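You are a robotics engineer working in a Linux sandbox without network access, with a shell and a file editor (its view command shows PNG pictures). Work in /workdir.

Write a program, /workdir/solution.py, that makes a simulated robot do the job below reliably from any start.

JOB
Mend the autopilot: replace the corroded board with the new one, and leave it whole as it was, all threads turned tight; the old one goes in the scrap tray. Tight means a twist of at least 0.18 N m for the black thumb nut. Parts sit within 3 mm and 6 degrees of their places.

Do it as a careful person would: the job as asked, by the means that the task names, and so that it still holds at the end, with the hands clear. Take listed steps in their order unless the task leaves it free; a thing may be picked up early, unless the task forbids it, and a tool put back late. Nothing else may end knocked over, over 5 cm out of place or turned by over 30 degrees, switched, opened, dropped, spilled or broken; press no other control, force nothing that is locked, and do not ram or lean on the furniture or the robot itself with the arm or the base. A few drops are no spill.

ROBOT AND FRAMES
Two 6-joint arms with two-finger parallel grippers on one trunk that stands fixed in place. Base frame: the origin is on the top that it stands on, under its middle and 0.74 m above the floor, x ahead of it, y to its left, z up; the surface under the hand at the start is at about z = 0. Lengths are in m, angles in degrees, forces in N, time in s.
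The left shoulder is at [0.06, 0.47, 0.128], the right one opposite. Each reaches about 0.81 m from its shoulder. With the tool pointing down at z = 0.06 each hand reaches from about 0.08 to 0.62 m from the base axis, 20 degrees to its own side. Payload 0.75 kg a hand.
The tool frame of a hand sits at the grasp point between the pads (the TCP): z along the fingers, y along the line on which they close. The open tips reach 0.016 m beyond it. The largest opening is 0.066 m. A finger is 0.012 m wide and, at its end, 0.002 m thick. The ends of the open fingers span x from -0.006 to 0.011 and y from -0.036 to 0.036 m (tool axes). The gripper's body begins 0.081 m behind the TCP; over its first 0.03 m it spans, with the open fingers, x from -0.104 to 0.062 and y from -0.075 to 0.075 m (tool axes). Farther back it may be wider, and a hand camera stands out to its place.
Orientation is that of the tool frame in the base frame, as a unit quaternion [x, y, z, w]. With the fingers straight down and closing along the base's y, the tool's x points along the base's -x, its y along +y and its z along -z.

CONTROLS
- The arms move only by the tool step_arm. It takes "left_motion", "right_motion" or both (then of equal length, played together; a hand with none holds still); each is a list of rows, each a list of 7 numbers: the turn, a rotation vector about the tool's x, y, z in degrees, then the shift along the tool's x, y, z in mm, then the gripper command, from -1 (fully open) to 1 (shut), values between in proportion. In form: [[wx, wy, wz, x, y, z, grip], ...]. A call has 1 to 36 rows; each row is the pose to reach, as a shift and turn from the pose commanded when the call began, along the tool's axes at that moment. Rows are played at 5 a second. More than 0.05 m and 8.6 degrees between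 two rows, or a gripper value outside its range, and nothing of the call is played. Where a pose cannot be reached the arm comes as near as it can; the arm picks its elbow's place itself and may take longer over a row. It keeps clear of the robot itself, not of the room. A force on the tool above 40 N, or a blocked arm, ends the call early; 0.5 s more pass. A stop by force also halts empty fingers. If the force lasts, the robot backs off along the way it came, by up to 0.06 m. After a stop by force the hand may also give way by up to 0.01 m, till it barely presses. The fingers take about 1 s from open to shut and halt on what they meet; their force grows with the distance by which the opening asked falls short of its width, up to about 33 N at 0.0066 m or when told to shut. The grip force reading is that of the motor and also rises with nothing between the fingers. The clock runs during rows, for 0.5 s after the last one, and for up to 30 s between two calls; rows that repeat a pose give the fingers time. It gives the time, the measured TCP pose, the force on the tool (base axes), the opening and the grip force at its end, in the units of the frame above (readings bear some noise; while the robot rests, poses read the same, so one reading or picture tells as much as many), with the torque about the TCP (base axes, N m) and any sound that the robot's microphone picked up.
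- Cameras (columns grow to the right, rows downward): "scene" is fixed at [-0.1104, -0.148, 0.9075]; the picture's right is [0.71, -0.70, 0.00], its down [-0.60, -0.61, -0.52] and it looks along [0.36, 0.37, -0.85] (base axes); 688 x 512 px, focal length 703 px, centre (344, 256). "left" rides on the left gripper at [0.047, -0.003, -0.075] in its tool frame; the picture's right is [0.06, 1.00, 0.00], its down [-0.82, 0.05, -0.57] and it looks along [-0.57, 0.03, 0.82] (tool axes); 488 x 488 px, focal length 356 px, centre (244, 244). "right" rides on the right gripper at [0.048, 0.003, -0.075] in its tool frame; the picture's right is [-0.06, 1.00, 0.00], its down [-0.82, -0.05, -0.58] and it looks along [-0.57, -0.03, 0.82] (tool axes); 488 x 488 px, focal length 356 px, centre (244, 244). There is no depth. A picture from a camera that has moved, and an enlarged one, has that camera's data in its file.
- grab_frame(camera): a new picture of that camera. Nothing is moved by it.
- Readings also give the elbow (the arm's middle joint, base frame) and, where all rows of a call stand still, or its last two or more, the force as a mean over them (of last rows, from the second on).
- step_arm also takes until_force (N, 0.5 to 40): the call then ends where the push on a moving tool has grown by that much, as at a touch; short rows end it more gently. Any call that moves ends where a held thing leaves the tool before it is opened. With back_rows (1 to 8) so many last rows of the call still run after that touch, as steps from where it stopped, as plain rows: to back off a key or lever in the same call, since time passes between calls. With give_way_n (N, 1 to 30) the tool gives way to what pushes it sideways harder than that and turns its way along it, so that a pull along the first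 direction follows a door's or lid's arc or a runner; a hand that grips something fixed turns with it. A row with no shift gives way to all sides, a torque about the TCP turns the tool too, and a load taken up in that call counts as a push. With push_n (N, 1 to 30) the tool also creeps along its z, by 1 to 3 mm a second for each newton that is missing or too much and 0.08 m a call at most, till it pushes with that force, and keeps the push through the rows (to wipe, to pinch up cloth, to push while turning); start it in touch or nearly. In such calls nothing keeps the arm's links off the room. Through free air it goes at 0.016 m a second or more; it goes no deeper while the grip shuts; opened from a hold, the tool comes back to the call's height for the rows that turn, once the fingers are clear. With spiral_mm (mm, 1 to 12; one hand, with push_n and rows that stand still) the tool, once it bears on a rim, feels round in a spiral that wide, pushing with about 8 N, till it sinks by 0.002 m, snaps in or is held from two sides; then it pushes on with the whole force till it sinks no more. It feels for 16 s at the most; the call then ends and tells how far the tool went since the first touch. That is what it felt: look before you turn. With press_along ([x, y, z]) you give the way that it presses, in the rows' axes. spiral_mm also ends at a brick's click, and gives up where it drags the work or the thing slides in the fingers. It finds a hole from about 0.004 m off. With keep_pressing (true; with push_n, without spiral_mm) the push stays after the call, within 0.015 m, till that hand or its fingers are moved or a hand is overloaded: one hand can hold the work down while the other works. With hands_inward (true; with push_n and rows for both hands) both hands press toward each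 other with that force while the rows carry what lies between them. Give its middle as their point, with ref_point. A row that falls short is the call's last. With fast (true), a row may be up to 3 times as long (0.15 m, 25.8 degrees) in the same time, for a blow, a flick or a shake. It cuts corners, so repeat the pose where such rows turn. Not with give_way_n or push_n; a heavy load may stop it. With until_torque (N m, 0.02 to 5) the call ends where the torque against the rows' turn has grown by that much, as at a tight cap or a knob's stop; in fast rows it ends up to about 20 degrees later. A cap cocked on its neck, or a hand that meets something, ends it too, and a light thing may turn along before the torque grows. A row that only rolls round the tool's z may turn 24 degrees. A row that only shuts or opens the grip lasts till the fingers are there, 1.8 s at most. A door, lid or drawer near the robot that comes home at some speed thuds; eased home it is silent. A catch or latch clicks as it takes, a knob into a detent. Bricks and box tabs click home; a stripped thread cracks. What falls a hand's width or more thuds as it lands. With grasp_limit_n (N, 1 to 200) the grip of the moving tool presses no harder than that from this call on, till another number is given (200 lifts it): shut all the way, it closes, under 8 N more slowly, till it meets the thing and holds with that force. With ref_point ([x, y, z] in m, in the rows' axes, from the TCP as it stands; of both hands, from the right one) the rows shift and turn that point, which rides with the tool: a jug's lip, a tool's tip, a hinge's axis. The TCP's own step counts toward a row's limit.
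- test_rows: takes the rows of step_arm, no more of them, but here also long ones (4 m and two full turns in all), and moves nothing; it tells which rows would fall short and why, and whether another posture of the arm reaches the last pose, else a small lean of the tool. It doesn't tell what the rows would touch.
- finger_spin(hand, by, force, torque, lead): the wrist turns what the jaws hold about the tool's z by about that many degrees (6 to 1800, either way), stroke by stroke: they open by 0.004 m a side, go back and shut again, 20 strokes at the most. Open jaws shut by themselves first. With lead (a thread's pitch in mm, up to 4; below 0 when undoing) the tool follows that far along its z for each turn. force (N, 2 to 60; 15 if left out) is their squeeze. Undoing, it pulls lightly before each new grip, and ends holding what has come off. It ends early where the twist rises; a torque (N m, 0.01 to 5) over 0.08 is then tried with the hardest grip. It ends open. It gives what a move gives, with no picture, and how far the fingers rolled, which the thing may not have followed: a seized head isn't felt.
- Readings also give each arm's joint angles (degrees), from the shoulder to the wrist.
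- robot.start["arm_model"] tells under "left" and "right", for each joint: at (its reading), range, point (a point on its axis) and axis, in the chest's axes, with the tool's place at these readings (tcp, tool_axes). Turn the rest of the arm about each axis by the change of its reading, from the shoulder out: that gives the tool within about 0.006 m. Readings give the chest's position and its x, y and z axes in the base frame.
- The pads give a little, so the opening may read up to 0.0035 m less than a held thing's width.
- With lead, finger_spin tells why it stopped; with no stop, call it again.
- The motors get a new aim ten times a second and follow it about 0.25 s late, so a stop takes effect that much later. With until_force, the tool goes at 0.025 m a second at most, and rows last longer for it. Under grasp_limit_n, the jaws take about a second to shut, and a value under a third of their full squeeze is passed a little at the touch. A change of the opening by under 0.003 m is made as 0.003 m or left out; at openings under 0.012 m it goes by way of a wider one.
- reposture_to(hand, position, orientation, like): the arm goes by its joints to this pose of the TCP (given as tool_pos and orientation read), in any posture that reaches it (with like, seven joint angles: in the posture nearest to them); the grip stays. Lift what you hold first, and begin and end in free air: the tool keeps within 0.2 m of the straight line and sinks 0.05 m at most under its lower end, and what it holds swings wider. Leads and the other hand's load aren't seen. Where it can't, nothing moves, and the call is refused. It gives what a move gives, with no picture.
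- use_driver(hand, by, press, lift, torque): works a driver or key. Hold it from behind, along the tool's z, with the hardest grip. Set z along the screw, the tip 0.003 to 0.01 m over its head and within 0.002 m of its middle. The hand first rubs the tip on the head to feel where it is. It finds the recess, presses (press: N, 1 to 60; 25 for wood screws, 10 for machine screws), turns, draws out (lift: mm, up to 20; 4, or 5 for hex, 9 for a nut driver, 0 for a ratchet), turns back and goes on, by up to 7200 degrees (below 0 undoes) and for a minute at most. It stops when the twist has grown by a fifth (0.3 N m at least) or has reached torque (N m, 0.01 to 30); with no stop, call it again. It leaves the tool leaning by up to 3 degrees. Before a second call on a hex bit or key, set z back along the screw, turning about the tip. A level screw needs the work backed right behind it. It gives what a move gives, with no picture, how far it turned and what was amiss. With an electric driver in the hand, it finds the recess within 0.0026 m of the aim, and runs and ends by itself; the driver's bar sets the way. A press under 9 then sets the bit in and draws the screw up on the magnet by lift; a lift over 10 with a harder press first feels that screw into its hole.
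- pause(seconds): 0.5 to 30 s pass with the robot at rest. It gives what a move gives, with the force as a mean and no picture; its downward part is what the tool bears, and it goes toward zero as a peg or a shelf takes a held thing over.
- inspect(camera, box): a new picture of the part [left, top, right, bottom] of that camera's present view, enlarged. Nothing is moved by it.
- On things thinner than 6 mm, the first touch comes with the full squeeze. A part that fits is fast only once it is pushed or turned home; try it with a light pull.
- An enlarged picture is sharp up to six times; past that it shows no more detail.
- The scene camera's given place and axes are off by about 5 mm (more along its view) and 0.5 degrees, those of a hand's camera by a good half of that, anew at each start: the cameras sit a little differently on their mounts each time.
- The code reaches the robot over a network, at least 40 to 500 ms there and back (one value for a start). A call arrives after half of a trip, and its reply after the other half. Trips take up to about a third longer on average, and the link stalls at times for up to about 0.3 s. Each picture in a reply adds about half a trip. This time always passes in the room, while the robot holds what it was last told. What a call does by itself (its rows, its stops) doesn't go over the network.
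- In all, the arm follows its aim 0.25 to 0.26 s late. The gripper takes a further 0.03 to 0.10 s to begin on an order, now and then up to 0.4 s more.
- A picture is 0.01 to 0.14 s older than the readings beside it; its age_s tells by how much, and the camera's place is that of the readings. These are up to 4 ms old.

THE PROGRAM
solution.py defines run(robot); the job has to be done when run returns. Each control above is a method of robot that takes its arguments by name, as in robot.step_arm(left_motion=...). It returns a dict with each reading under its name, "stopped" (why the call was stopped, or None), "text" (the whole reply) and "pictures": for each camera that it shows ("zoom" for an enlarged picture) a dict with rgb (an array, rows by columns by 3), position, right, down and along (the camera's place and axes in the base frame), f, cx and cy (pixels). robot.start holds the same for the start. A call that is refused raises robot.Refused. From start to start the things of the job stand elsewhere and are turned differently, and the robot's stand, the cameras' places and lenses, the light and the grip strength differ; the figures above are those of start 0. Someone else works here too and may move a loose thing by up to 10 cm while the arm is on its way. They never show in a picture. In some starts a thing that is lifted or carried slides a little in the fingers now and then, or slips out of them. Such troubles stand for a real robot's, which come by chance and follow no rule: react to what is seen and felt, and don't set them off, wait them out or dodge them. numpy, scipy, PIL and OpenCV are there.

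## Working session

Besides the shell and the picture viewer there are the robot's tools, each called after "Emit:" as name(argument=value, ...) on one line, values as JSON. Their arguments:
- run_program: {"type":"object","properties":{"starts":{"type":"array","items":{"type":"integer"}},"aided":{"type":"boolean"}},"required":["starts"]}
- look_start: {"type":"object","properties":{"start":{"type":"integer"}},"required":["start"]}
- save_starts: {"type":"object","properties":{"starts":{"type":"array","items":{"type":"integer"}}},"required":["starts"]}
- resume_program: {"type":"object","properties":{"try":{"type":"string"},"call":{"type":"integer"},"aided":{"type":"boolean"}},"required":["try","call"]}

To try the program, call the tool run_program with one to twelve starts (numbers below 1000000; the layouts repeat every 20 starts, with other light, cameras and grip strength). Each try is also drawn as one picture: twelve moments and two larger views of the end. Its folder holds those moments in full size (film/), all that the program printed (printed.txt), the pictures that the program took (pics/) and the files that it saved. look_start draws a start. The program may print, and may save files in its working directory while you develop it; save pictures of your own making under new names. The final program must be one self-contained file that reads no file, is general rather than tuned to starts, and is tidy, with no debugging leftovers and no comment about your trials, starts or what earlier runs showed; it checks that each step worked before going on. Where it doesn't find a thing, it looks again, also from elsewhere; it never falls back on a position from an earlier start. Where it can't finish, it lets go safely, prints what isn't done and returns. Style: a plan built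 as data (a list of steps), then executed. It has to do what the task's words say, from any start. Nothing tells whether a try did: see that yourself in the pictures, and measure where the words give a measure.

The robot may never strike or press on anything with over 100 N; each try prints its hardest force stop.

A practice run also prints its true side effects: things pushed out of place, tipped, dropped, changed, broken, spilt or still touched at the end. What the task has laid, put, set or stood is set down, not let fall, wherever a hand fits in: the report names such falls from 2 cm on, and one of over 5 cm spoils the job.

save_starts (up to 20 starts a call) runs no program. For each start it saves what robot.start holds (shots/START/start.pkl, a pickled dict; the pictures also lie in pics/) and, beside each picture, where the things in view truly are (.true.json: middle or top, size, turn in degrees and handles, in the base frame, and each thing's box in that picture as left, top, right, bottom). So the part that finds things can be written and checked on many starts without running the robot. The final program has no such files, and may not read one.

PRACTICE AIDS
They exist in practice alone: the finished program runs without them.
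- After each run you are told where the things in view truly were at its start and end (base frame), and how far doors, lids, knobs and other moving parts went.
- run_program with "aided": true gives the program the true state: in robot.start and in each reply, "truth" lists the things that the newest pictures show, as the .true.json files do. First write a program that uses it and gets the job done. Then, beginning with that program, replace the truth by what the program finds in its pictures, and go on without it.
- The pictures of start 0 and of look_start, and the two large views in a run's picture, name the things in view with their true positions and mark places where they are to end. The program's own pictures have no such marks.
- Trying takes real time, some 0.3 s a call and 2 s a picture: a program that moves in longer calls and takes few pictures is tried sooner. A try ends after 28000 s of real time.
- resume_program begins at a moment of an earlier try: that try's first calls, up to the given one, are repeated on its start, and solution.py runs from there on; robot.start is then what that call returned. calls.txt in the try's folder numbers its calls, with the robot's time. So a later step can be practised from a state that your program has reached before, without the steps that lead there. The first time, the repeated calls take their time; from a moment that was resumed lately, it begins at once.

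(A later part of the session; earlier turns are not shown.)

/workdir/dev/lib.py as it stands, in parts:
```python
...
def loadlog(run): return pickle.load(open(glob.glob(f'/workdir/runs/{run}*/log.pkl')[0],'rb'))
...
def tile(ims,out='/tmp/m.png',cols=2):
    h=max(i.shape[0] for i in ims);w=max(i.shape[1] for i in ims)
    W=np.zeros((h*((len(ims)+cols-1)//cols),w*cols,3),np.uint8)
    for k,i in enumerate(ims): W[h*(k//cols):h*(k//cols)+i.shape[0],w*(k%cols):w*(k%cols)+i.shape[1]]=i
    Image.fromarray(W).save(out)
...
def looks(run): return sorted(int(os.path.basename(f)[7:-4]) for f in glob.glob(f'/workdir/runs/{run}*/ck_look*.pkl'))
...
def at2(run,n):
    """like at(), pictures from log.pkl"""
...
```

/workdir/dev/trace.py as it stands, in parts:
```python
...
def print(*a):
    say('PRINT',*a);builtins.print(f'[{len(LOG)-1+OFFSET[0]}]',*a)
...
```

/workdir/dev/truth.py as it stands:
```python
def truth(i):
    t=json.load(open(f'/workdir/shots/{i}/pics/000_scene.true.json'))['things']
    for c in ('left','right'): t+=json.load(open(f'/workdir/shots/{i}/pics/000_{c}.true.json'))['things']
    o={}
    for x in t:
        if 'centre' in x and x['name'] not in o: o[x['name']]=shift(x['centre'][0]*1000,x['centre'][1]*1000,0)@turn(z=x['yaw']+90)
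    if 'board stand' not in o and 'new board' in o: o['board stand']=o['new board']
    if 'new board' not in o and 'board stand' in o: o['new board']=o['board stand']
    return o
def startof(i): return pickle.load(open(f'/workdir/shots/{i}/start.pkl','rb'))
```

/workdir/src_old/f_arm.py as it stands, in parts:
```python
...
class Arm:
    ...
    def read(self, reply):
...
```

Emit:
run_program(starts=[200,201,203,204,205,206,207,208,209,210,211], aided=true)

```text
start 200: the program ran to its end; ended at 961 s after 394 calls; force stops 0; side effects: none; picture: runs/037_start200/film.png
truly, at the start (base frame, m): autopilot cover middle [0.36, 0.05, 0.07], turned -90.0 degrees; new board middle [0.283, -0.166, 0.038], turned -73.0 degrees; black thumb nut middle [0.36, 0.126, 0.112], turned -90.0 degrees; black thumb nut middle [0.36, -0.026, 0.112], turned -90.0 degrees; scrap tray top [0.276, 0.384, 0.004], turned -70.0 degrees; board stand middle [0.283, -0.166, 0.008], turned -73.0 degrees; scrap tray middle [0.276, 0.384, 0.018], turned -70.0 degrees; leaflet middle [0.602, 0.049, 0.133], turned -109.0 degrees
truly, at the end (base frame, m): autopilot cover middle [0.361, 0.051, 0.07], turned -90.0 degrees; black thumb nut middle [0.36, 0.126, 0.112], turned -33.0 degrees; black thumb nut middle [0.36, -0.026, 0.112], turned 163.0 degrees; corroded board middle [0.276, 0.384, 0.037], turned -40.0 degrees; scrap tray top [0.276, 0.384, 0.004], turned -70.0 degrees; scrap tray middle [0.276, 0.384, 0.018], turned -70.0 degrees; board stand middle [0.283, -0.166, 0.008], turned -73.0 degrees
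[117]   the cover slipped out of the fingers

start 201: the program ran to its end; ended at 1063 s after 390 calls; force stops 0; side effects: none; picture: runs/037_start201/film.png
truly, at the start (base frame, m): autopilot cover middle [0.31, 0.0, 0.07], turned -90.0 degrees; new board middle [0.241, -0.271, 0.038], turned -101.0 degrees; black thumb nut middle [0.31, 0.076, 0.112], turned -90.0 degrees; black thumb nut middle [0.31, -0.076, 0.112], turned -90.0 degrees; scrap tray top [0.133, 0.239, 0.004], turned -66.0 degrees; leaflet middle [0.52, -0.122, 0.133], turned -77.0 degrees; board stand middle [0.241, -0.271, 0.008], turned -101.0 degrees; scrap tray middle [0.133, 0.239, 0.018], turned -66.0 degrees
truly, at the end (base frame, m): autopilot cover middle [0.31, -0.001, 0.07], turned -90.0 degrees; black thumb nut middle [0.472, 0.547, 0.014], turned -112.0 degrees; black thumb nut middle [0.31, -0.076, 0.112], turned -81.0 degrees; corroded board middle [0.13, 0.247, 0.037], turned 133.0 degrees; scrap tray top [0.131, 0.247, 0.004], turned -62.0 degrees; board stand middle [0.241, -0.271, 0.008], turned -101.0 degrees; scrap tray middle [0.131, 0.247, 0.018], turned -62.0 degrees; leaflet middle [0.52, -0.122, 0.133], turned -77.0 degrees
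[114]   the cover slipped out of the fingers
[324]   the left nut isn't where it was
[390]   the left nut is nowhere to be seen
[390] STOPPED the left nut is nowhere to be seen

start 203: the program ran to its end; ended at 914 s after 384 calls; force stops 0; side effects: none; picture: runs/037_start203/film.png
truly, at the start (base frame, m): autopilot cover middle [0.31, 0.0, 0.07], turned -90.0 degrees; new board middle [0.175, -0.212, 0.038], turned -115.0 degrees; black thumb nut middle [0.31, 0.076, 0.112], turned -90.0 degrees; black thumb nut middle [0.31, -0.076, 0.112], turned -90.0 degrees; scrap tray top [0.153, 0.261, 0.004], turned -97.0 degrees; leaflet middle [0.572, -0.05, 0.133], turned -89.0 degrees; board stand middle [0.175, -0.212, 0.008], turned -115.0 degrees; scrap tray middle [0.153, 0.261, 0.018], turned -97.0 degrees
truly, at the end (base frame, m): autopilot cover middle [0.31, -0.001, 0.07], turned -90.0 degrees; black thumb nut middle [0.31, 0.076, 0.112], turned -46.0 degrees; black thumb nut middle [0.31, -0.076, 0.112], turned -47.0 degrees; corroded board middle [0.141, 0.276, 0.01], turned 129.0 degrees; scrap tray top [0.152, 0.262, 0.004], turned -97.0 degrees; scrap tray middle [0.152, 0.262, 0.018], turned -97.0 degrees; board stand middle [0.175, -0.212, 0.008], turned -115.0 degrees
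[114]   the cover slipped out of the fingers

start 204: the program ran to its end; ended at 947 s after 383 calls; force stops 0; side effects: none; picture: runs/037_start204/film.png
truly, at the start (base frame, m): autopilot cover middle [0.36, 0.05, 0.07], turned -90.0 degrees; new board middle [0.288, -0.207, 0.038], turned -73.0 degrees; black thumb nut middle [0.36, 0.126, 0.112], turned -90.0 degrees; black thumb nut middle [0.36, -0.026, 0.112], turned -90.0 degrees; scrap tray top [0.247, 0.332, 0.004], turned -119.0 degrees; scrap tray middle [0.247, 0.332, 0.018], turned -119.0 degrees; board stand middle [0.288, -0.207, 0.008], turned -73.0 degrees; leaflet middle [0.587, 0.119, 0.133], turned -103.0 degrees
truly, at the end (base frame, m): autopilot cover middle [0.36, 0.051, 0.07], turned 90.0 degrees; black thumb nut middle [0.36, 0.126, 0.112], turned -30.0 degrees; black thumb nut middle [0.36, -0.026, 0.112], turned -92.0 degrees; corroded board middle [0.247, 0.333, 0.037], turned -44.0 degrees; scrap tray top [0.247, 0.332, 0.004], turned -119.0 degrees; scrap tray middle [0.247, 0.332, 0.018], turned -119.0 degrees; board stand middle [0.288, -0.208, 0.008], turned -73.0 degrees
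[119]   the cover slipped out of the fingers

start 205: the program ran to its end; ended at 879 s after 372 calls; force stops 0; side effects: none; picture: runs/037_start205/film.png
truly, at the start (base frame, m): autopilot cover middle [0.36, 0.15, 0.07], turned -90.0 degrees; new board middle [0.271, -0.071, 0.038], turned -75.0 degrees; black thumb nut middle [0.36, 0.226, 0.112], turned -90.0 degrees; black thumb nut middle [0.36, 0.074, 0.112], turned -90.0 degrees; scrap tray top [0.253, 0.368, 0.004], turned -116.0 degrees; scrap tray middle [0.253, 0.368, 0.018], turned -116.0 degrees; leaflet middle [0.672, 0.186, 0.133], turned -82.0 degrees
truly, at the end (base frame, m): autopilot cover middle [0.361, 0.149, 0.07], turned -90.0 degrees; black thumb nut middle [0.36, 0.226, 0.112], turned -27.0 degrees; black thumb nut middle [0.36, 0.074, 0.112], turned -137.0 degrees; corroded board middle [0.253, 0.369, 0.037], turned 170.0 degrees; scrap tray top [0.253, 0.368, 0.004], turned -116.0 degrees; scrap tray middle [0.253, 0.368, 0.018], turned -116.0 degrees
[118]   the cover slipped out of the fingers

start 206: the program ran to its end; ended at 1259 s after 371 calls; force stops 0; side effects: none; picture: runs/037_start206/film.png
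truly, at the start (base frame, m): autopilot cover middle [0.31, 0.0, 0.07], turned -90.0 degrees; new board middle [0.238, -0.186, 0.038], turned -120.0 degrees; black thumb nut middle [0.31, 0.076, 0.112], turned -90.0 degrees; black thumb nut middle [0.31, -0.076, 0.112], turned -90.0 degrees; scrap tray top [0.215, 0.227, 0.004], turned -79.0 degrees; board stand middle [0.238, -0.186, 0.008], turned -120.0 degrees; scrap tray middle [0.215, 0.227, 0.018], turned -79.0 degrees; leaflet middle [0.584, -0.098, 0.133], turned -95.0 degrees
truly, at the end (base frame, m): retaining bar middle [0.31, 0.0, 0.093], turned -90.0 degrees; autopilot cover middle [0.57, 0.033, 0.051], turned -115.0 degrees; compass board middle [0.31, 0.042, 0.053], turned -90.0 degrees; processor board middle [0.31, -0.042, 0.053], turned -90.0 degrees; new board middle [0.238, -0.186, 0.038], turned -120.0 degrees; black thumb nut middle [0.133, -0.059, 0.008], turned -123.0 degrees; black thumb nut middle [0.161, 0.037, 0.008], turned -131.0 degrees; corroded board middle [0.31, 0.0, 0.053], turned -90.0 degrees; scrap tray top [0.215, 0.227, 0.004], turned -79.0 degrees; scrap tray middle [0.215, 0.227, 0.018], turned -79.0 degrees; board stand middle [0.238, -0.186, 0.008], turned -120.0 degrees
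[114]   the cover slipped out of the fingers
[371]   the cover is nowhere to be seen
[371] STOPPED the cover is nowhere to be seen

start 207: the program ran to its end; ended at 817 s after 360 calls; force stops 0; side effects: none; picture: runs/037_start207/film.png
truly, at the start (base frame, m): autopilot cover middle [0.21, -0.1, 0.07], turned -90.0 degrees; new board middle [0.05, -0.274, 0.038], turned -83.0 degrees; black thumb nut middle [0.21, -0.024, 0.112], turned -90.0 degrees; black thumb nut middle [0.21, -0.176, 0.112], turned -90.0 degrees; scrap tray top [0.187, 0.279, 0.004], turned -102.0 degrees; leaflet middle [0.472, -0.099, 0.133], turned -78.0 degrees; scrap tray middle [0.187, 0.279, 0.018], turned -102.0 degrees
truly, at the end (base frame, m): autopilot cover middle [0.21, -0.099, 0.07], turned -90.0 degrees; black thumb nut middle [0.21, -0.024, 0.112], turned 128.0 degrees; black thumb nut middle [0.21, -0.176, 0.112], turned -134.0 degrees; corroded board middle [0.186, 0.276, 0.037], turned -72.0 degrees; scrap tray top [0.187, 0.279, 0.004], turned -102.0 degrees; scrap tray middle [0.187, 0.279, 0.018], turned -102.0 degrees; board stand middle [0.05, -0.275, 0.008], turned -83.0 degrees; leaflet middle [0.472, -0.099, 0.133], turned -78.0 degrees
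[118]   the cover slipped out of the fingers

start 208: the program ran to its end; ended at 1013 s after 401 calls; force stops 0; side effects: none; picture: runs/037_start208/film.png
truly, at the start (base frame, m): autopilot cover middle [0.31, 0.0, 0.07], turned -90.0 degrees; new board middle [0.155, -0.147, 0.038], turned -71.0 degrees; black thumb nut middle [0.31, 0.076, 0.112], turned -90.0 degrees; black thumb nut middle [0.31, -0.076, 0.112], turned -90.0 degrees; scrap tray top [0.097, 0.251, 0.004], turned -95.0 degrees; board stand middle [0.155, -0.147, 0.008], turned -71.0 degrees; scrap tray middle [0.097, 0.251, 0.018], turned -95.0 degrees; leaflet middle [0.583, 0.085, 0.133], turned -96.0 degrees
truly, at the end (base frame, m): autopilot cover middle [0.309, 0.001, 0.07], turned -90.0 degrees; black thumb nut middle [0.31, 0.076, 0.112], turned -45.0 degrees; black thumb nut middle [0.31, -0.076, 0.112], turned -51.0 degrees; corroded board middle [0.095, 0.252, 0.037], turned 115.0 degrees; scrap tray top [0.097, 0.251, 0.004], turned -95.0 degrees; scrap tray middle [0.097, 0.251, 0.018], turned -95.0 degrees; board stand middle [0.155, -0.148, 0.008], turned -71.0 degrees
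[115]   the cover slipped out of the fingers
[265]   the cover isn't where it was

start 209: the program ran to its end; ended at 979 s after 417 calls; force stops 0; side effects: none; picture: runs/037_start209/film.png
truly, at the start (base frame, m): autopilot cover middle [0.31, 0.0, 0.07], turned -90.0 degrees; new board middle [0.306, -0.288, 0.038], turned -122.0 degrees; black thumb nut middle [0.31, 0.076, 0.112], turned -90.0 degrees; black thumb nut middle [0.31, -0.076, 0.112], turned -90.0 degrees; scrap tray top [0.279, 0.352, 0.004], turned -111.0 degrees; board stand middle [0.306, -0.288, 0.008], turned -122.0 degrees; leaflet middle [0.569, 0.095, 0.133], turned -97.0 degrees; scrap tray middle [0.279, 0.352, 0.018], turned -111.0 degrees
truly, at the end (base frame, m): autopilot cover middle [0.311, 0.001, 0.07], turned 90.0 degrees; black thumb nut middle [0.31, 0.076, 0.112], turned -19.0 degrees; black thumb nut middle [0.31, -0.076, 0.112], turned 127.0 degrees; corroded board middle [0.277, 0.353, 0.037], turned -51.0 degrees; scrap tray top [0.279, 0.352, 0.004], turned -111.0 degrees; scrap tray middle [0.279, 0.352, 0.018], turned -111.0 degrees; board stand middle [0.305, -0.289, 0.008], turned -122.0 degrees
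[117]   the cover slipped out of the fingers
[277]   the right nut isn't where it was

start 210: the program ran to its end; ended at 953 s after 402 calls; force stops 0; side effects: none; picture: runs/037_start210/film.png
truly, at the start (base frame, m): autopilot cover middle [0.36, 0.0, 0.07], turned -90.0 degrees; new board middle [0.32, -0.209, 0.038], turned -122.0 degrees; black thumb nut middle [0.36, 0.076, 0.112], turned -90.0 degrees; black thumb nut middle [0.36, -0.076, 0.112], turned -90.0 degrees; scrap tray top [0.337, 0.383, 0.004], turned -103.0 degrees; board stand middle [0.32, -0.209, 0.008], turned -122.0 degrees; leaflet middle [0.538, -0.009, 0.133], turned -95.0 degrees; scrap tray middle [0.337, 0.383, 0.018], turned -103.0 degrees
truly, at the end (base frame, m): autopilot cover middle [0.361, -0.001, 0.07], turned -90.0 degrees; black thumb nut middle [0.36, 0.076, 0.112], turned -34.0 degrees; black thumb nut middle [0.36, -0.076, 0.112], turned -77.0 degrees; corroded board middle [0.338, 0.383, 0.037], turned -163.0 degrees; scrap tray top [0.338, 0.383, 0.004], turned -103.0 degrees; scrap tray middle [0.338, 0.383, 0.018], turned -103.0 degrees; board stand middle [0.319, -0.21, 0.008], turned -122.0 degrees
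[119]   the cover slipped out of the fingers
[215]   the bar isn't where it was
[254]   the cover slipped out of the fingers

start 211: the program ran to its end; ended at 888 s after 377 calls; force stops 0; side effects: none; picture: runs/037_start211/film.png
truly, at the start (base frame, m): autopilot cover middle [0.26, -0.05, 0.07], turned -90.0 degrees; new board middle [0.167, -0.295, 0.038], turned -53.0 degrees; black thumb nut middle [0.26, 0.026, 0.112], turned -90.0 degrees; black thumb nut middle [0.26, -0.126, 0.112], turned -90.0 degrees; scrap tray top [0.259, 0.256, 0.004], turned -110.0 degrees; leaflet middle [0.53, 0.078, 0.133], turned -109.0 degrees; board stand middle [0.167, -0.295, 0.008], turned -53.0 degrees; scrap tray middle [0.259, 0.256, 0.018], turned -110.0 degrees
truly, at the end (base frame, m): autopilot cover middle [0.26, -0.049, 0.07], turned 90.0 degrees; black thumb nut middle [0.26, 0.026, 0.112], turned 8.0 degrees; black thumb nut middle [0.26, -0.126, 0.112], turned -12.0 degrees; corroded board middle [0.262, 0.253, 0.037], turned 176.0 degrees; scrap tray top [0.26, 0.255, 0.004], turned -110.0 degrees; scrap tray middle [0.26, 0.255, 0.018], turned -110.0 degrees; board stand middle [0.167, -0.295, 0.008], turned -53.0 degrees
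[113]   the cover slipped out of the fingers
```

```bash
cd /workdir && for s in 204 209 211; do echo "=== $s"; grep -h "FORCED\|fallen True\|cover" runs/037_start$s/trace.txt | grep -v "bearings\|hold \|fallen back\|fallen False" | cut -c1-190; done; echo; echo == 201; grep "left nut\|brought\|FORCED\|!" runs/037_start201/trace.txt | grep -v "hold \|snap"| cut -c1-190 | head -30;  echo == 203; grep -A14 "STEP 8" runs/037_start203/trace.txt | cut -c1-200;  grep -B10 "STEP 9" runs/037_start203/trace.txt | cut -c1-200
```

```text
=== 204
[104] STEP 5 lift off the cover t 264.2 wall 384
[105]   choose cover right lean 40 yaw 90
[114]   lift cover miss [ 0.1 -0.1 -2.  -0.1  0.1 -0.1] op 13.7
[115]   set down cover right 92
[118] FORCED drop cover row 4 at [269.6 -64.1 295.4] ('autopilot cover', [0.193, -0.011, 0.051], -108.0, 152)
[119] PRINT   the cover slipped out of the fingers
[126]   fallen True [28136, 29720, 33396] [209.2 -21.3  99.1] up [-0.5  0.1 -0.9] err [-0.7 -0.2  0.5] yaw 0 tilt 152
[126]   choose cover NONE
[126]   choose cover right lean -22 yaw 66 [45.5  0.3 -0.1] [-0.3  0.5 -0.8]
[128]   find cover right True 0.98,0.88/154 agr 1.00 [207.8 -24.4  97.9] 163 moved [-1.4 -3.1  0.2] err [-1.6 -3.7 -1. ] yaw 1 tilt 152
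[131]   find cover right True 0.97,0.81/140 agr 0.90 [207.  -24.1  98.4] 163 moved [-0.8  0.4  0. ] err [-2.2 -3.3 -0.6] yaw 1 tilt 152
[134]   lift cover miss [-1.3 -0.1  0.1  0.3 -0.1 -0.1] op 2.6
[135]   set down cover right 249
[143]   find cover right True 0.83,0.75/120 agr 0.91 [ 339.4 -377.6   93.6] 0 moved [-0.6 -1.6 -0.3] err [-2.4 -0.4 -0.2] yaw 2 tilt 90
[143]   choose cover right lean 20 yaw -90 [ -0.   -0.1 110. ] [ 0.   0.9 -0.3]
[146]   find cover right True 0.66,0.63/194 agr 0.93 [ 333.9 -376.9   91.3] 2 moved [-5.6  0.7  2. ] err [-6.1  0.3 -2.4] yaw 4 tilt 90
[149]   find cover right True 0.69,0.66/211 agr 1.00 [ 336.4 -377.4   91.9] 0 moved [ 2.6 -0.5 -1.5] err [-4.9 -0.2 -1.9] yaw 2 tilt 90
[151]   lift cover miss [-0.2  1.  -0.1 -0.2  0.1 -0.3] op 13.7
[152]   set down cover right 92
[160]   find cover right True 0.74,0.72/267 agr 1.00 [ 459.7 -392.1    0. ] 45 moved [-0.3 -2.1 -0.1] err [-3.9 -2.9  0. ] yaw -0 tilt 0
[247] STEP 12 put the cover back t 610.9 wall 840
[248]   choose cover right lean 30 yaw 135
[251]   find cover right True 0.76,0.68/220 agr 1.00 [ 460.9 -390.1    0. ] 45 moved [ 1.2  2.  -0.1] err [-2.7 -0.9 -0. ] yaw -0 tilt 0
[254]   find cover right True 0.73,0.71/277 agr 0.83 [ 461.4 -390.     0. ] 45 moved [0.5 0.1 0.3] err [-2.2 -0.8  0. ] yaw 0 tilt 0
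[257]   lift cover miss [-0.4 -0.7 -1.3  0.   0.2 -0.1] op 13.4
[258]   set down cover right 1
[270]   seat cover 0.73,0.71/273 [-0.9 -0.   0.1 -0.1  0.7 -0.1] err [ 0. -1.  0.] yaw -0 tilt 0
=== 209
[103] STEP 5 lift off the cover t 253.8 wall 361
[104]   choose cover right lean 20 yaw 91
[112]   lift cover miss [-1.2  0.4 -1.3 -0.3 -0.1  0.1] op 13.5
[113]   set down cover right 23
[116] FORCED drop cover row 6 at [311.9 -55.4 341.1] ('autopilot cover', [0.077, -0.085, 0.054], -97.0, 107)
[117] PRINT   the cover slipped out of the fingers
[122]   fallen True [7044, 29528] [132.6 -93.8  68.6] up [-1.   0.1 -0.3] err [ 0.7 -2.6 -0.5] yaw 1 tilt 107
[122]   choose cover NONE
[122]   choose cover right lean -22 yaw 67 [-45.5   0.3  -0.1] [-0.8  0.5 -0.3]
[124]   find cover right True 0.73,0.63/101 agr 0.85 [132.9 -86.   70.1] 176 moved [0.2 7.8 0.4] err [1.1 4.6 0.3] yaw 3 tilt 107
[127]   find cover right True 0.96,0.68/125 agr 0.91 [132.8 -85.5  70.8] 174 moved [-0.1  0.5  0.2] err [0.9 5.2 1.4] yaw 1 tilt 107
[129]   lift cover miss [-1.2 -1.1 -0.6 -0.1  0.5 -0.2] op 2.7
[130]   set down cover right 203
[139]   find cover right True 0.89,0.84/126 agr 0.82 [ 142.  -211.6   93.2] -90 moved [-2.  -1.6  0.3] err [-0.3 -1.2 -0.4] yaw 3 tilt 90
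[139]   choose cover right lean 20 yaw 180 [ -0.   -0.1 110. ] [ 0.9  0.  -0.3]
[142]   find cover right True 0.72,0.66/210 agr 1.00 [ 145.9 -210.8   93.3] -88 moved [3.8 0.8 1.2] err [ 3.6 -1.6 -0.8] yaw 5 tilt 90
[145]   find cover right True 0.67,0.63/191 agr 1.00 [ 145.6 -211.5   93.2] -89 moved [-0.3 -0.7 -0.4] err [ 3.3 -1.9 -0.9] yaw 4 tilt 90
[148]   lift cover miss [ 1.1  0.4 -1.8 -0.1 -0.3  0.3] op 13.5
[149]   set down cover right 23
[158]   find cover right True 0.79,0.76/286 agr 0.92 [  98.8 -208.6    0. ] 90 moved [-1.2  1.4 -0. ] err [ 1.5 -1.9  0. ] yaw 1 tilt 0
[250] STEP 12 put the cover back t 579.7 wall 779
[251]   choose cover right lean 20 yaw 180
[253]   find cover right True 0.82,0.80/235 agr 1.00 [  98.4 -207.7    0. ] 90 moved [-0.5  0.9 -0.1] err [ 1. -1. -0.] yaw 1 tilt 0
[256]   find cover right True 0.78,0.76/241 agr 1.00 [  99.3 -208.5    0. ] 90 moved [ 0.9 -0.8  0.1] err [ 2.  -1.8  0. ] yaw 1 tilt 0
[259]   lift cover miss [-1.2 -0.4 -0.9  0.3  0.3  0.4] op 13.5
[260]   set down cover right 1
[271]   seat cover 0.81,0.79/287 [-0.   0.3 -0.1 -0.   0.1  0.1] err [-1. -1.  0.] yaw 1 tilt 0
=== 211
[100] STEP 5 lift off the cover t 245.9 wall 339
[101]   choose cover right lean 0 yaw 90
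[108]   lift cover miss [-0.1  0.2 -1.2  0.2 -0.1  0.1] op 13.7
[109]   set down cover right 125
[112] FORCED drop cover row 7 at [ 352.  -150.8  283.8] ('autopilot cover', [0.511, -0.339, 0.047], 146.0, 90)
[113] PRINT   the cover slipped out of the fingers
[118]   fallen True [12736, 28180] [ 482.2 -370.6   46.5] up [0.6 0.8 0. ] err [ 0.2  0.9 -0.5] yaw -0 tilt 90
[118]   choose cover NONE
[118]   choose cover right lean -45 yaw -124 [-4.5 92.5  0.5] [ 0.4  0.6 -0.7]
[121]   find cover right True 0.90,0.69/106 agr 1.00 [ 483.2 -370.2   46.5] 56 moved [ 1.   0.3 -0.1] err [1.2 1.2 0.5] yaw -0 tilt 90
[124]   find cover right True 0.79,0.69/71 agr 1.00 [ 483.6 -370.3   45.4] 57 moved [ 0.5 -0.1  0.1] err [ 1.6  1.2 -0.7] yaw 1 tilt 90
[126]   lift cover miss [-0.6  0.4 -0.5  0.2 -0.3  0.2] op 2.7
[127]   set down cover right 245
[136]   find cover right True 0.96,0.87/90 agr 1.00 [ 400.1 -285.3   93.6] 0 moved [ 0.1  0.7 -0.6] err [ 0.   0.7 -0.5] yaw 2 tilt 90
[136]   choose cover right lean 20 yaw -90 [ -0.   -0.1 110. ] [ 0.   0.9 -0.3]
[139]   find cover right True 0.73,0.72/218 agr 0.92 [ 398.6 -284.4   95.7] 2 moved [-1.4  0.9  2.4] err [0.9 1.6 1. ] yaw 4 tilt 90
[142]   find cover right True 0.75,0.70/230 agr 0.90 [ 399.1 -284.1   95.2] 2 moved [ 0.4  0.2 -0.1] err [1.2 1.8 0.5] yaw 4 tilt 90
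[145]   lift cover miss [ 0.2  0.6 -0.5 -0.   0.  -0.2] op 13.7
[146]   set down cover right 125
[154]   find cover right True 0.82,0.80/309 agr 1.00 [ 429.7 -299.4    0. ] 45 moved [-0.3  0.6 -0.3] err [0.2 0.5 0. ] yaw -0 tilt 0
[244] STEP 12 put the cover back t 578.8 wall 760
[245]   choose cover right lean 0 yaw 135
[247]   find cover right True 0.85,0.82/272 agr 1.00 [ 430. -300.    0.] 45 moved [ 0.3 -0.5  0.3] err [ 0.5 -0.  -0. ] yaw 0 tilt 0
[250]   find cover right True 0.82,0.79/242 agr 1.00 [ 430.1 -299.5    0. ] 45 moved [ 0.2  0.4 -0. ] err [0.6 0.4 0. ] yaw 0 tilt 0
[252]   lift cover miss [-1.3 -0.2 -0.1 -0.1 -0.1 -0.4] op 13.7
[253]   set down cover right 1
[263]   seat cover 0.82,0.81/293 [ 0.2  0.2 -0.1  0.  -0.2 -0. ] err [ 0. -1. -0.] yaw -0 tilt 0

== 201
[5] STEP 1 undo the left nut t 20.3 wall 46
[6]   choose left nut left lean 0 yaw -90
[43]   lift left nut miss [ 0.1 -0.3 -0.6 -0.7 -0.5  0. ] op 26.9
[44] STEP 2 lay the left nut aside t 122.0 wall 179
[44]   set down left nut left 479
[46]   brought to [310. 210.   0.] up [0. 0. 1.] tool z [-0.  0. -1.] q [ 46.9   9.9 110.6  -2.5  60.5  27.5]
[52]   find left nut left True 0.79,0.72/59 agr 1.00 [312.6 211.3   0. ] -119 moved [2.6 1.3 0.6] err [1.  1.1 0. ] yaw -71 tilt 0
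[94]   brought to [ 160. -120.    0.] up [0. 0. 1.] tool z [ 0. -0. -1.] q [ 73.    9.2 110.7  -2.9  62.8 -23.8]
[111]     ! ['heard: thud']
[113] FORCED drop cover row 8 at [267.8 157.7 274.2] ('autopilot cover', [0.31, 0.156, 0.047], 180.0, 90)
[133]   brought to [461.1 361.1  94. ] up [-0.7 -0.7  0. ] tool z [ 0. -1.  0.] q [-11.2  19.4 102.7  80.5 100.2 -35.6]
[151]   brought to [460. 300.   0.] up [0. 0. 1.] tool z [ 0.4 -0.4 -0.9] q [ 18.5   0.9 108.2  15.7  44.9 -40.6]
[158]   find left nut scene False 0.00,0.07/0
[171]   brought to [ 370. -330.    0.] up [0. 0. 1.] tool z [-0.   0.2 -1. ] q [ 18.7   4.7 117.9   9.   57.5 -78.2]
[172]     ! ['stopped in row 14 (right hand): the force on the tool changed by as much as was asked; the commanded pose now ']
[178]   find left nut scene False 0.00,0.07/0
[181]   find left nut scene False 0.00,0.07/0 0.31,0.29/5
[190]     ! ['heard: pop']
[195]     ! ['stopped in row 13 (left hand): the force on the tool changed by as much as was asked; the commanded pose now l']
[205]   find left nut scene False 0.00,0.07/0
[226]   find left nut scene False 0.00,0.07/0 0.36,0.23/4
[247]   find left nut scene False 0.00,0.07/0 0.55,0.39/8 0.44,0.36/7
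[267]   find left nut scene False 0.00,0.07/0 0.19,0.18/4 0.20,0.15/4 0.55,0.42/11
[311]     ! ['stopped in row 14 (right hand): the torque grew by the amount asked; the commanded pose is now the measured on']
[320] STEP 14 screw the left nut on tight t 823.8 wall 1061
[321]   find left nut scene False 0.00,0.07/0
[321]   choose left nut left lean 0 yaw 1
[324]   find left nut left False 0.00,0.03/0
[324] PRINT   the left nut isn't where it was
[328]   find left nut left False 0.00,0.05/0 0.29,0.22/5 0.33,0.28/6 0.17,0.16/4
== 203
[178] STEP 8 put the corroded board in the tray t 447.8 wall 596
[179]   choose old board left lean 15 yaw 1
[182]   bearings left True 0.78,0.74/557 [-0.5  0.2 -0.1  0.  -0.2  0. ] at [285.8   5.9 174.3]
[185]   bearings left True 0.73,0.70/497 [ 0.3  0.6  0.1  0.1 -0.1 -0.1] at [309.6   8.3 114.3]
[187]   lift old board miss [ 0.1 -0.2 -1.2  0.1  0.  -0.1] op 10.7
[188]     ! ['heard: pop']
[188]   set down old board left 216
[191]   hold old board 0.68,0.52/103 0.74,0.60/109 [ 1.5  0.2  6.7 -0.3  0.  -0.3] err [-1.6 -2.6  0.2] yaw 0 tilt 1
[191]   find tray left True 0.80,0.70/114 agr 1.00 [150.9 263.6   0. ] -7 moved [ 3.8 -1.6 -0.8] err [-1.6 -4.  -0.5] yaw 0 tilt 0
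[193]     ! ['stopped in row 13 (left hand): the force on the tool changed by as much as was asked; the commanded pose now l']
[193]   lower from [ 0.  -0.3 44.6  0.1 -0.  -0.1] to [ 0.1 -0.8  0.6 -0.2  0.1  0.3] push 2.8
[198]   find tray left True 0.52,0.41/140 0.42,0.37/117 0.47,0.37/140 0.51,0.44/133 agr 0.93 [150.7 266.8   0. ] -6 moved [-0.2  3.2  1. ] err [-0.8 -1.8 -0.5] yaw 1 tilt 0
[198] STEP 9 see which way round the new board stands t 494.8 wall 652
[199]   choose new board right lean 15 yaw -25
[202]   find stand right True 0.85,0.83/192 agr 1.00 [ 176.3 -206.7    0. ] -24 moved [1.1 1.6 0.2] err [ 1.8 -1.3 -0.5] yaw 1 tilt 0
[182]   bearings left True 0.78,0.74/557 [-0.5  0.2 -0.1  0.  -0.2  0. ] at [285.8   5.9 174.3]
[185]   bearings left True 0.73,0.70/497 [ 0.3  0.6  0.1  0.1 -0.1 -0.1] at [309.6   8.3 114.3]
[187]   lift old board miss [ 0.1 -0.2 -1.2  0.1  0.  -0.1] op 10.7
[188]     ! ['heard: pop']
[188]   set down old board left 216
[191]   hold old board 0.68,0.52/103 0.74,0.60/109 [ 1.5  0.2  6.7 -0.3  0.  -0.3] err [-1.6 -2.6  0.2] yaw 0 tilt 1
[191]   find tray left True 0.80,0.70/114 agr 1.00 [150.9 263.6   0. ] -7 moved [ 3.8 -1.6 -0.8] err [-1.6 -4.  -0.5] yaw 0 tilt 0
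[193]     ! ['stopped in row 13 (left hand): the force on the tool changed by as much as was asked; the commanded pose now l']
[193]   lower from [ 0.  -0.3 44.6  0.1 -0.  -0.1] to [ 0.1 -0.8  0.6 -0.2  0.1  0.3] push 2.8
[198]   find tray left True 0.52,0.41/140 0.42,0.37/117 0.47,0.37/140 0.51,0.44/133 agr 0.93 [150.7 266.8   0. ] -6 moved [-0.2  3.2  1. ] err [-0.8 -1.8 -0.5] yaw 1 tilt 0
[198] STEP 9 see which way round the new board stands t 494.8 wall 652
```

```bash
cd /workdir && cat > /tmp/t1.py <<'EOF'
exec(open('/workdir/dev/lib.py').read())
for s in (204,209,211,200,207):
    run=f'037_start{s}';print(run)
    for n in looks(run):
        if not 115<n<175: continue
        job=at2(run,n);c=job.bench['cover'];t=[t for t in job.truth if 'cover' in t['name']]
        if c.pose is None or not t or c.lost: continue
        T=c.pose;print(' ',n,'-y heading',round(np.degrees(np.arctan2(-T[1,1],-T[0,1]))),'x',T[:3,0],'y',T[:3,1],'truth',t[0]['yaw'],t[0]['tilt'])
EOF
OMP_NUM_THREADS=1 python3 /tmp/t1.py
```

```text
037_start204
  128 -y heading 72 x [ 0.83 -0.28 -0.47] y [-0.32 -0.95  0.  ] truth -108.0 152
  131 -y heading 72 x [ 0.84 -0.28 -0.46] y [-0.31 -0.95  0.01] truth -108.0 152
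  143 -y heading -90 x [1. 0. 0.] y [0. 0. 1.] truth 88.0 90
  146 -y heading -133 x [ 1. -0. -0.] y [0. 0. 1.] truth 88.0 90
  149 -y heading -114 x [ 1.    0.03 -0.  ] y [0.   0.01 1.  ] truth 88.0 90
  160 -y heading -45 x [0.71 0.71 0.  ] y [-0.71  0.71  0.  ] truth 135.0 0
  161 -y heading -45 x [0.71 0.71 0.  ] y [-0.71  0.71  0.  ] truth 135.0 0
  164 -y heading -45 x [0.71 0.71 0.  ] y [-0.71  0.71  0.  ] truth 135.0 0
  167 -y heading -45 x [0.71 0.71 0.  ] y [-0.71  0.71  0.  ] truth 135.0 0
  174 -y heading -45 x [0.71 0.71 0.  ] y [-0.71  0.71  0.  ] truth 135.0 0
037_start209
  124 -y heading 84 x [ 0.28 -0.03 -0.96] y [-0.11 -0.99  0.  ] truth -97.0 107
  127 -y heading 84 x [ 0.29 -0.04 -0.96] y [-0.1  -0.99  0.02] truth -97.0 107
  139 -y heading 180 x [-0. -1.  0.] y [ 0. -0.  1.] truth -3.0 90
  142 -y heading 131 x [ 0.01 -1.   -0.01] y [ 0.01 -0.01  1.  ] truth -3.0 90
  145 -y heading -51 x [ 0.03 -1.    0.  ] y [-0.  0.  1.] truth -3.0 90
  158 -y heading 0 x [0. 1. 0.] y [-1.  0.  0.] truth 179.0 0
  159 -y heading 0 x [0. 1. 0.] y [-1.  0.  0.] truth 179.0 0
  161 -y heading 0 x [0. 1. 0.] y [-1.  0.  0.] truth 179.0 0
  164 -y heading 0 x [0. 1. 0.] y [-1.  0.  0.] truth 179.0 0
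  172 -y heading 0 x [0. 1. 0.] y [-1.  0.  0.] truth 179.0 0
037_start211
  121 -y heading -34 x [-0.  0. -1.] y [-0.83  0.56  0.  ] truth 146.0 90
  124 -y heading -34 x [ 0.01  0.02 -1.  ] y [-0.82  0.57  0.  ] truth 146.0 90
  136 -y heading -90 x [1. 0. 0.] y [0. 0. 1.] truth 88.0 90
  139 -y heading 33 x [ 1.   -0.01  0.  ] y [-0. -0.  1.] truth 88.0 90
  142 -y heading 112 x [ 1.    0.03 -0.01] y [ 0.01 -0.01  1.  ] truth 88.0 90
  154 -y heading -45 x [0.71 0.71 0.  ] y [-0.71  0.71  0.  ] truth 135.0 0
  155 -y heading -45 x [0.71 0.7  0.  ] y [-0.7   0.71  0.  ] truth 135.0 0
  157 -y heading -45 x [0.71 0.7  0.  ] y [-0.7   0.71  0.  ] truth 135.0 0
  160 -y heading -45 x [0.71 0.7  0.  ] y [-0.7   0.71  0.  ] truth 135.0 0
  165 -y heading -45 x [0.71 0.7  0.  ] y [-0.7   0.71  0.  ] truth 135.0 0
  171 -y heading -45 x [0.71 0.7  0.  ] y [-0.7   0.71  0.  ] truth 135.0 0
  172 -y heading -45 x [0.71 0.7  0.  ] y [-0.7   0.71  0.  ] truth 135.0 0
  174 -y heading -45 x [0.71 0.7  0.  ] y [-0.7   0.71  0.  ] truth 135.0 0
037_start200
  125 -y heading -63 x [-0.78 -0.4  -0.48] y [-0.46  0.89  0.  ] truth -63.0 152
  128 -y heading -63 x [-0.79 -0.41 -0.46] y [-0.46  0.89  0.  ] truth -63.0 152
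  143 -y heading 90 x [-1.  0.  0.] y [-0. -0. -1.] truth 89.0 90
  146 -y heading 171 x [-1.   -0.02 -0.01] y [ 0.01 -0.   -1.  ] truth 89.0 90
  149 -y heading 18 x [-1.   -0.06  0.01] y [-0.01 -0.   -1.  ] truth 89.0 90
  161 -y heading -90 x [1. 0. 0.] y [0. 1. 0.] truth -90.0 0
  162 -y heading -90 x [ 1. -0.  0.] y [0. 1. 0.] truth -90.0 0
  165 -y heading -90 x [ 1. -0.  0.] y [0. 1. 0.] truth -90.0 0
  168 -y heading -90 x [ 1. -0.  0.] y [0. 1. 0.] truth -90.0 0
  173 -y heading -90 x [ 1. -0.  0.] y [0. 1. 0.] truth -90.0 0
037_start207
  124 -y heading -114 x [ 0.92 -0.4   0.  ] y [0.4  0.92 0.  ] truth -114.0 0
  127 -y heading -114 x [ 0.92 -0.4   0.  ] y [0.4  0.92 0.  ] truth -114.0 0
  130 -y heading -114 x [ 0.92 -0.4   0.  ] y [0.4  0.92 0.  ] truth -114.0 0
  135 -y heading -114 x [ 0.92 -0.4   0.  ] y [0.4  0.92 0.  ] truth -114.0 0
  141 -y heading -114 x [ 0.92 -0.4   0.  ] y [0.4  0.92 0.  ] truth -114.0 0
  142 -y heading -114 x [ 0.92 -0.4   0.  ] y [0.4  0.92 0.  ] truth -114.0 0
  145 -y heading -114 x [ 0.92 -0.4   0.  ] y [0.4  0.92 0.  ] truth -114.0 0
  146 -y heading -114 x [ 0.92 -0.4   0.  ] y [0.4  0.92 0.  ] truth -114.0 0
  150 -y heading -114 x [ 0.92 -0.4   0.  ] y [0.4  0.92 0.  ] truth -114.0 0
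  153 -y heading -114 x [ 0.92 -0.4   0.  ] y [0.4  0.92 0.  ] truth -114.0 0
  158 -y heading -114 x [ 0.92 -0.4   0.  ] y [0.4  0.92 0.  ] truth -114.0 0
  165 -y heading -114 x [ 0.92 -0.4   0.  ] y [0.4  0.92 0.  ] truth -114.0 0
  166 -y heading -114 x [ 0.92 -0.4   0.  ] y [0.4  0.92 0.  ] truth -114.0 0
  169 -y heading -114 x [ 0.92 -0.4   0.  ] y [0.4  0.92 0.  ] truth -114.0 0
  170 -y heading -114 x [ 0.92 -0.4   0.  ] y [0.4  0.92 0.  ] truth -114.0 0
  172 -y heading -114 x [ 0.92 -0.4   0.  ] y [0.4  0.92 0.  ] truth -114.0 0
```

```bash
cd /workdir && cat > /tmp/t1.py <<'EOF'
exec(open('/workdir/dev/lib.py').read())
ims=[]
for s,ns in ((211,(116,118,121)),(204,(122,124,126))):
    L=loadlog(f'037_start{s}')
    for n in ns:
        k=next(k for k in range(n,n+4) if L[k][0]=='grab_frame')
        ims.append(list(L[k][2]['pictures'].values())[0]['rgb'])
tile(ims,cols=3)
EOF
OMP_NUM_THREADS=1 python3 /tmp/t1.py
```

```text
(no output)
```

View /tmp/m.png

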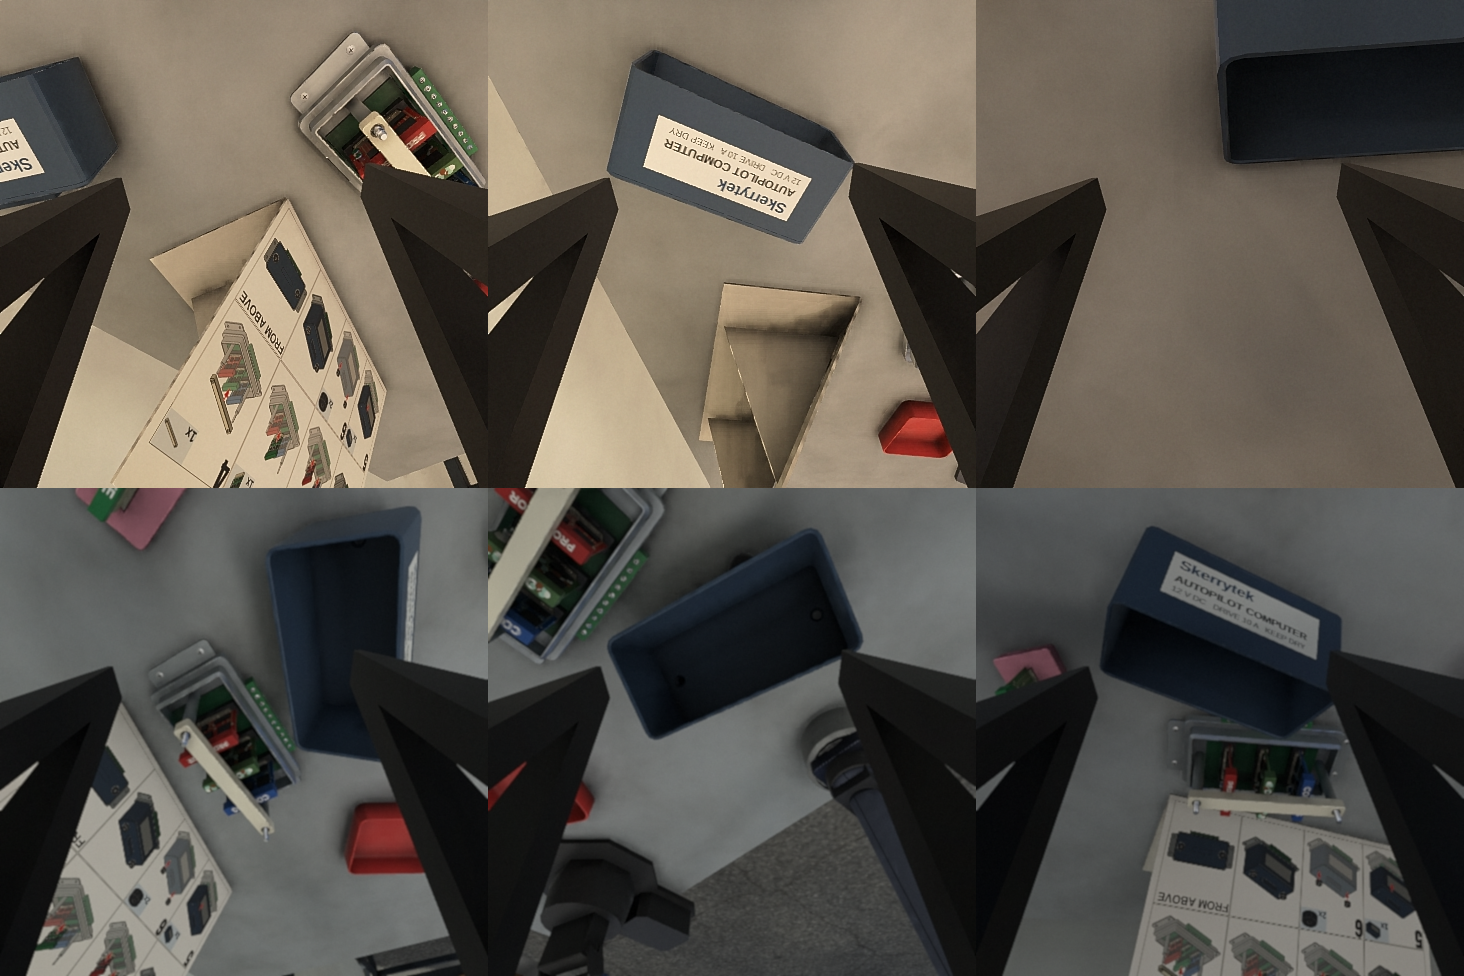

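```bash
cd /workdir && cat > /tmp/t1.py <<'EOF'
exec(open('/workdir/dev/lib.py').read())
ims=[]
for s in (211,204):
    L=loadlog(f'037_start{s}')
    sc=[l[2]['pictures']['scene']['rgb'] for l in L if 'scene' in l[2].get('pictures',{})]
    ims+= [cv2.resize(sc[k][60:400,180:600],None,fx=1.6,fy=1.6) for k in (1,-1)]
tile(ims,cols=2)
EOF
OMP_NUM_THREADS=1 python3 /tmp/t1.py
```

```text
(no output)
```

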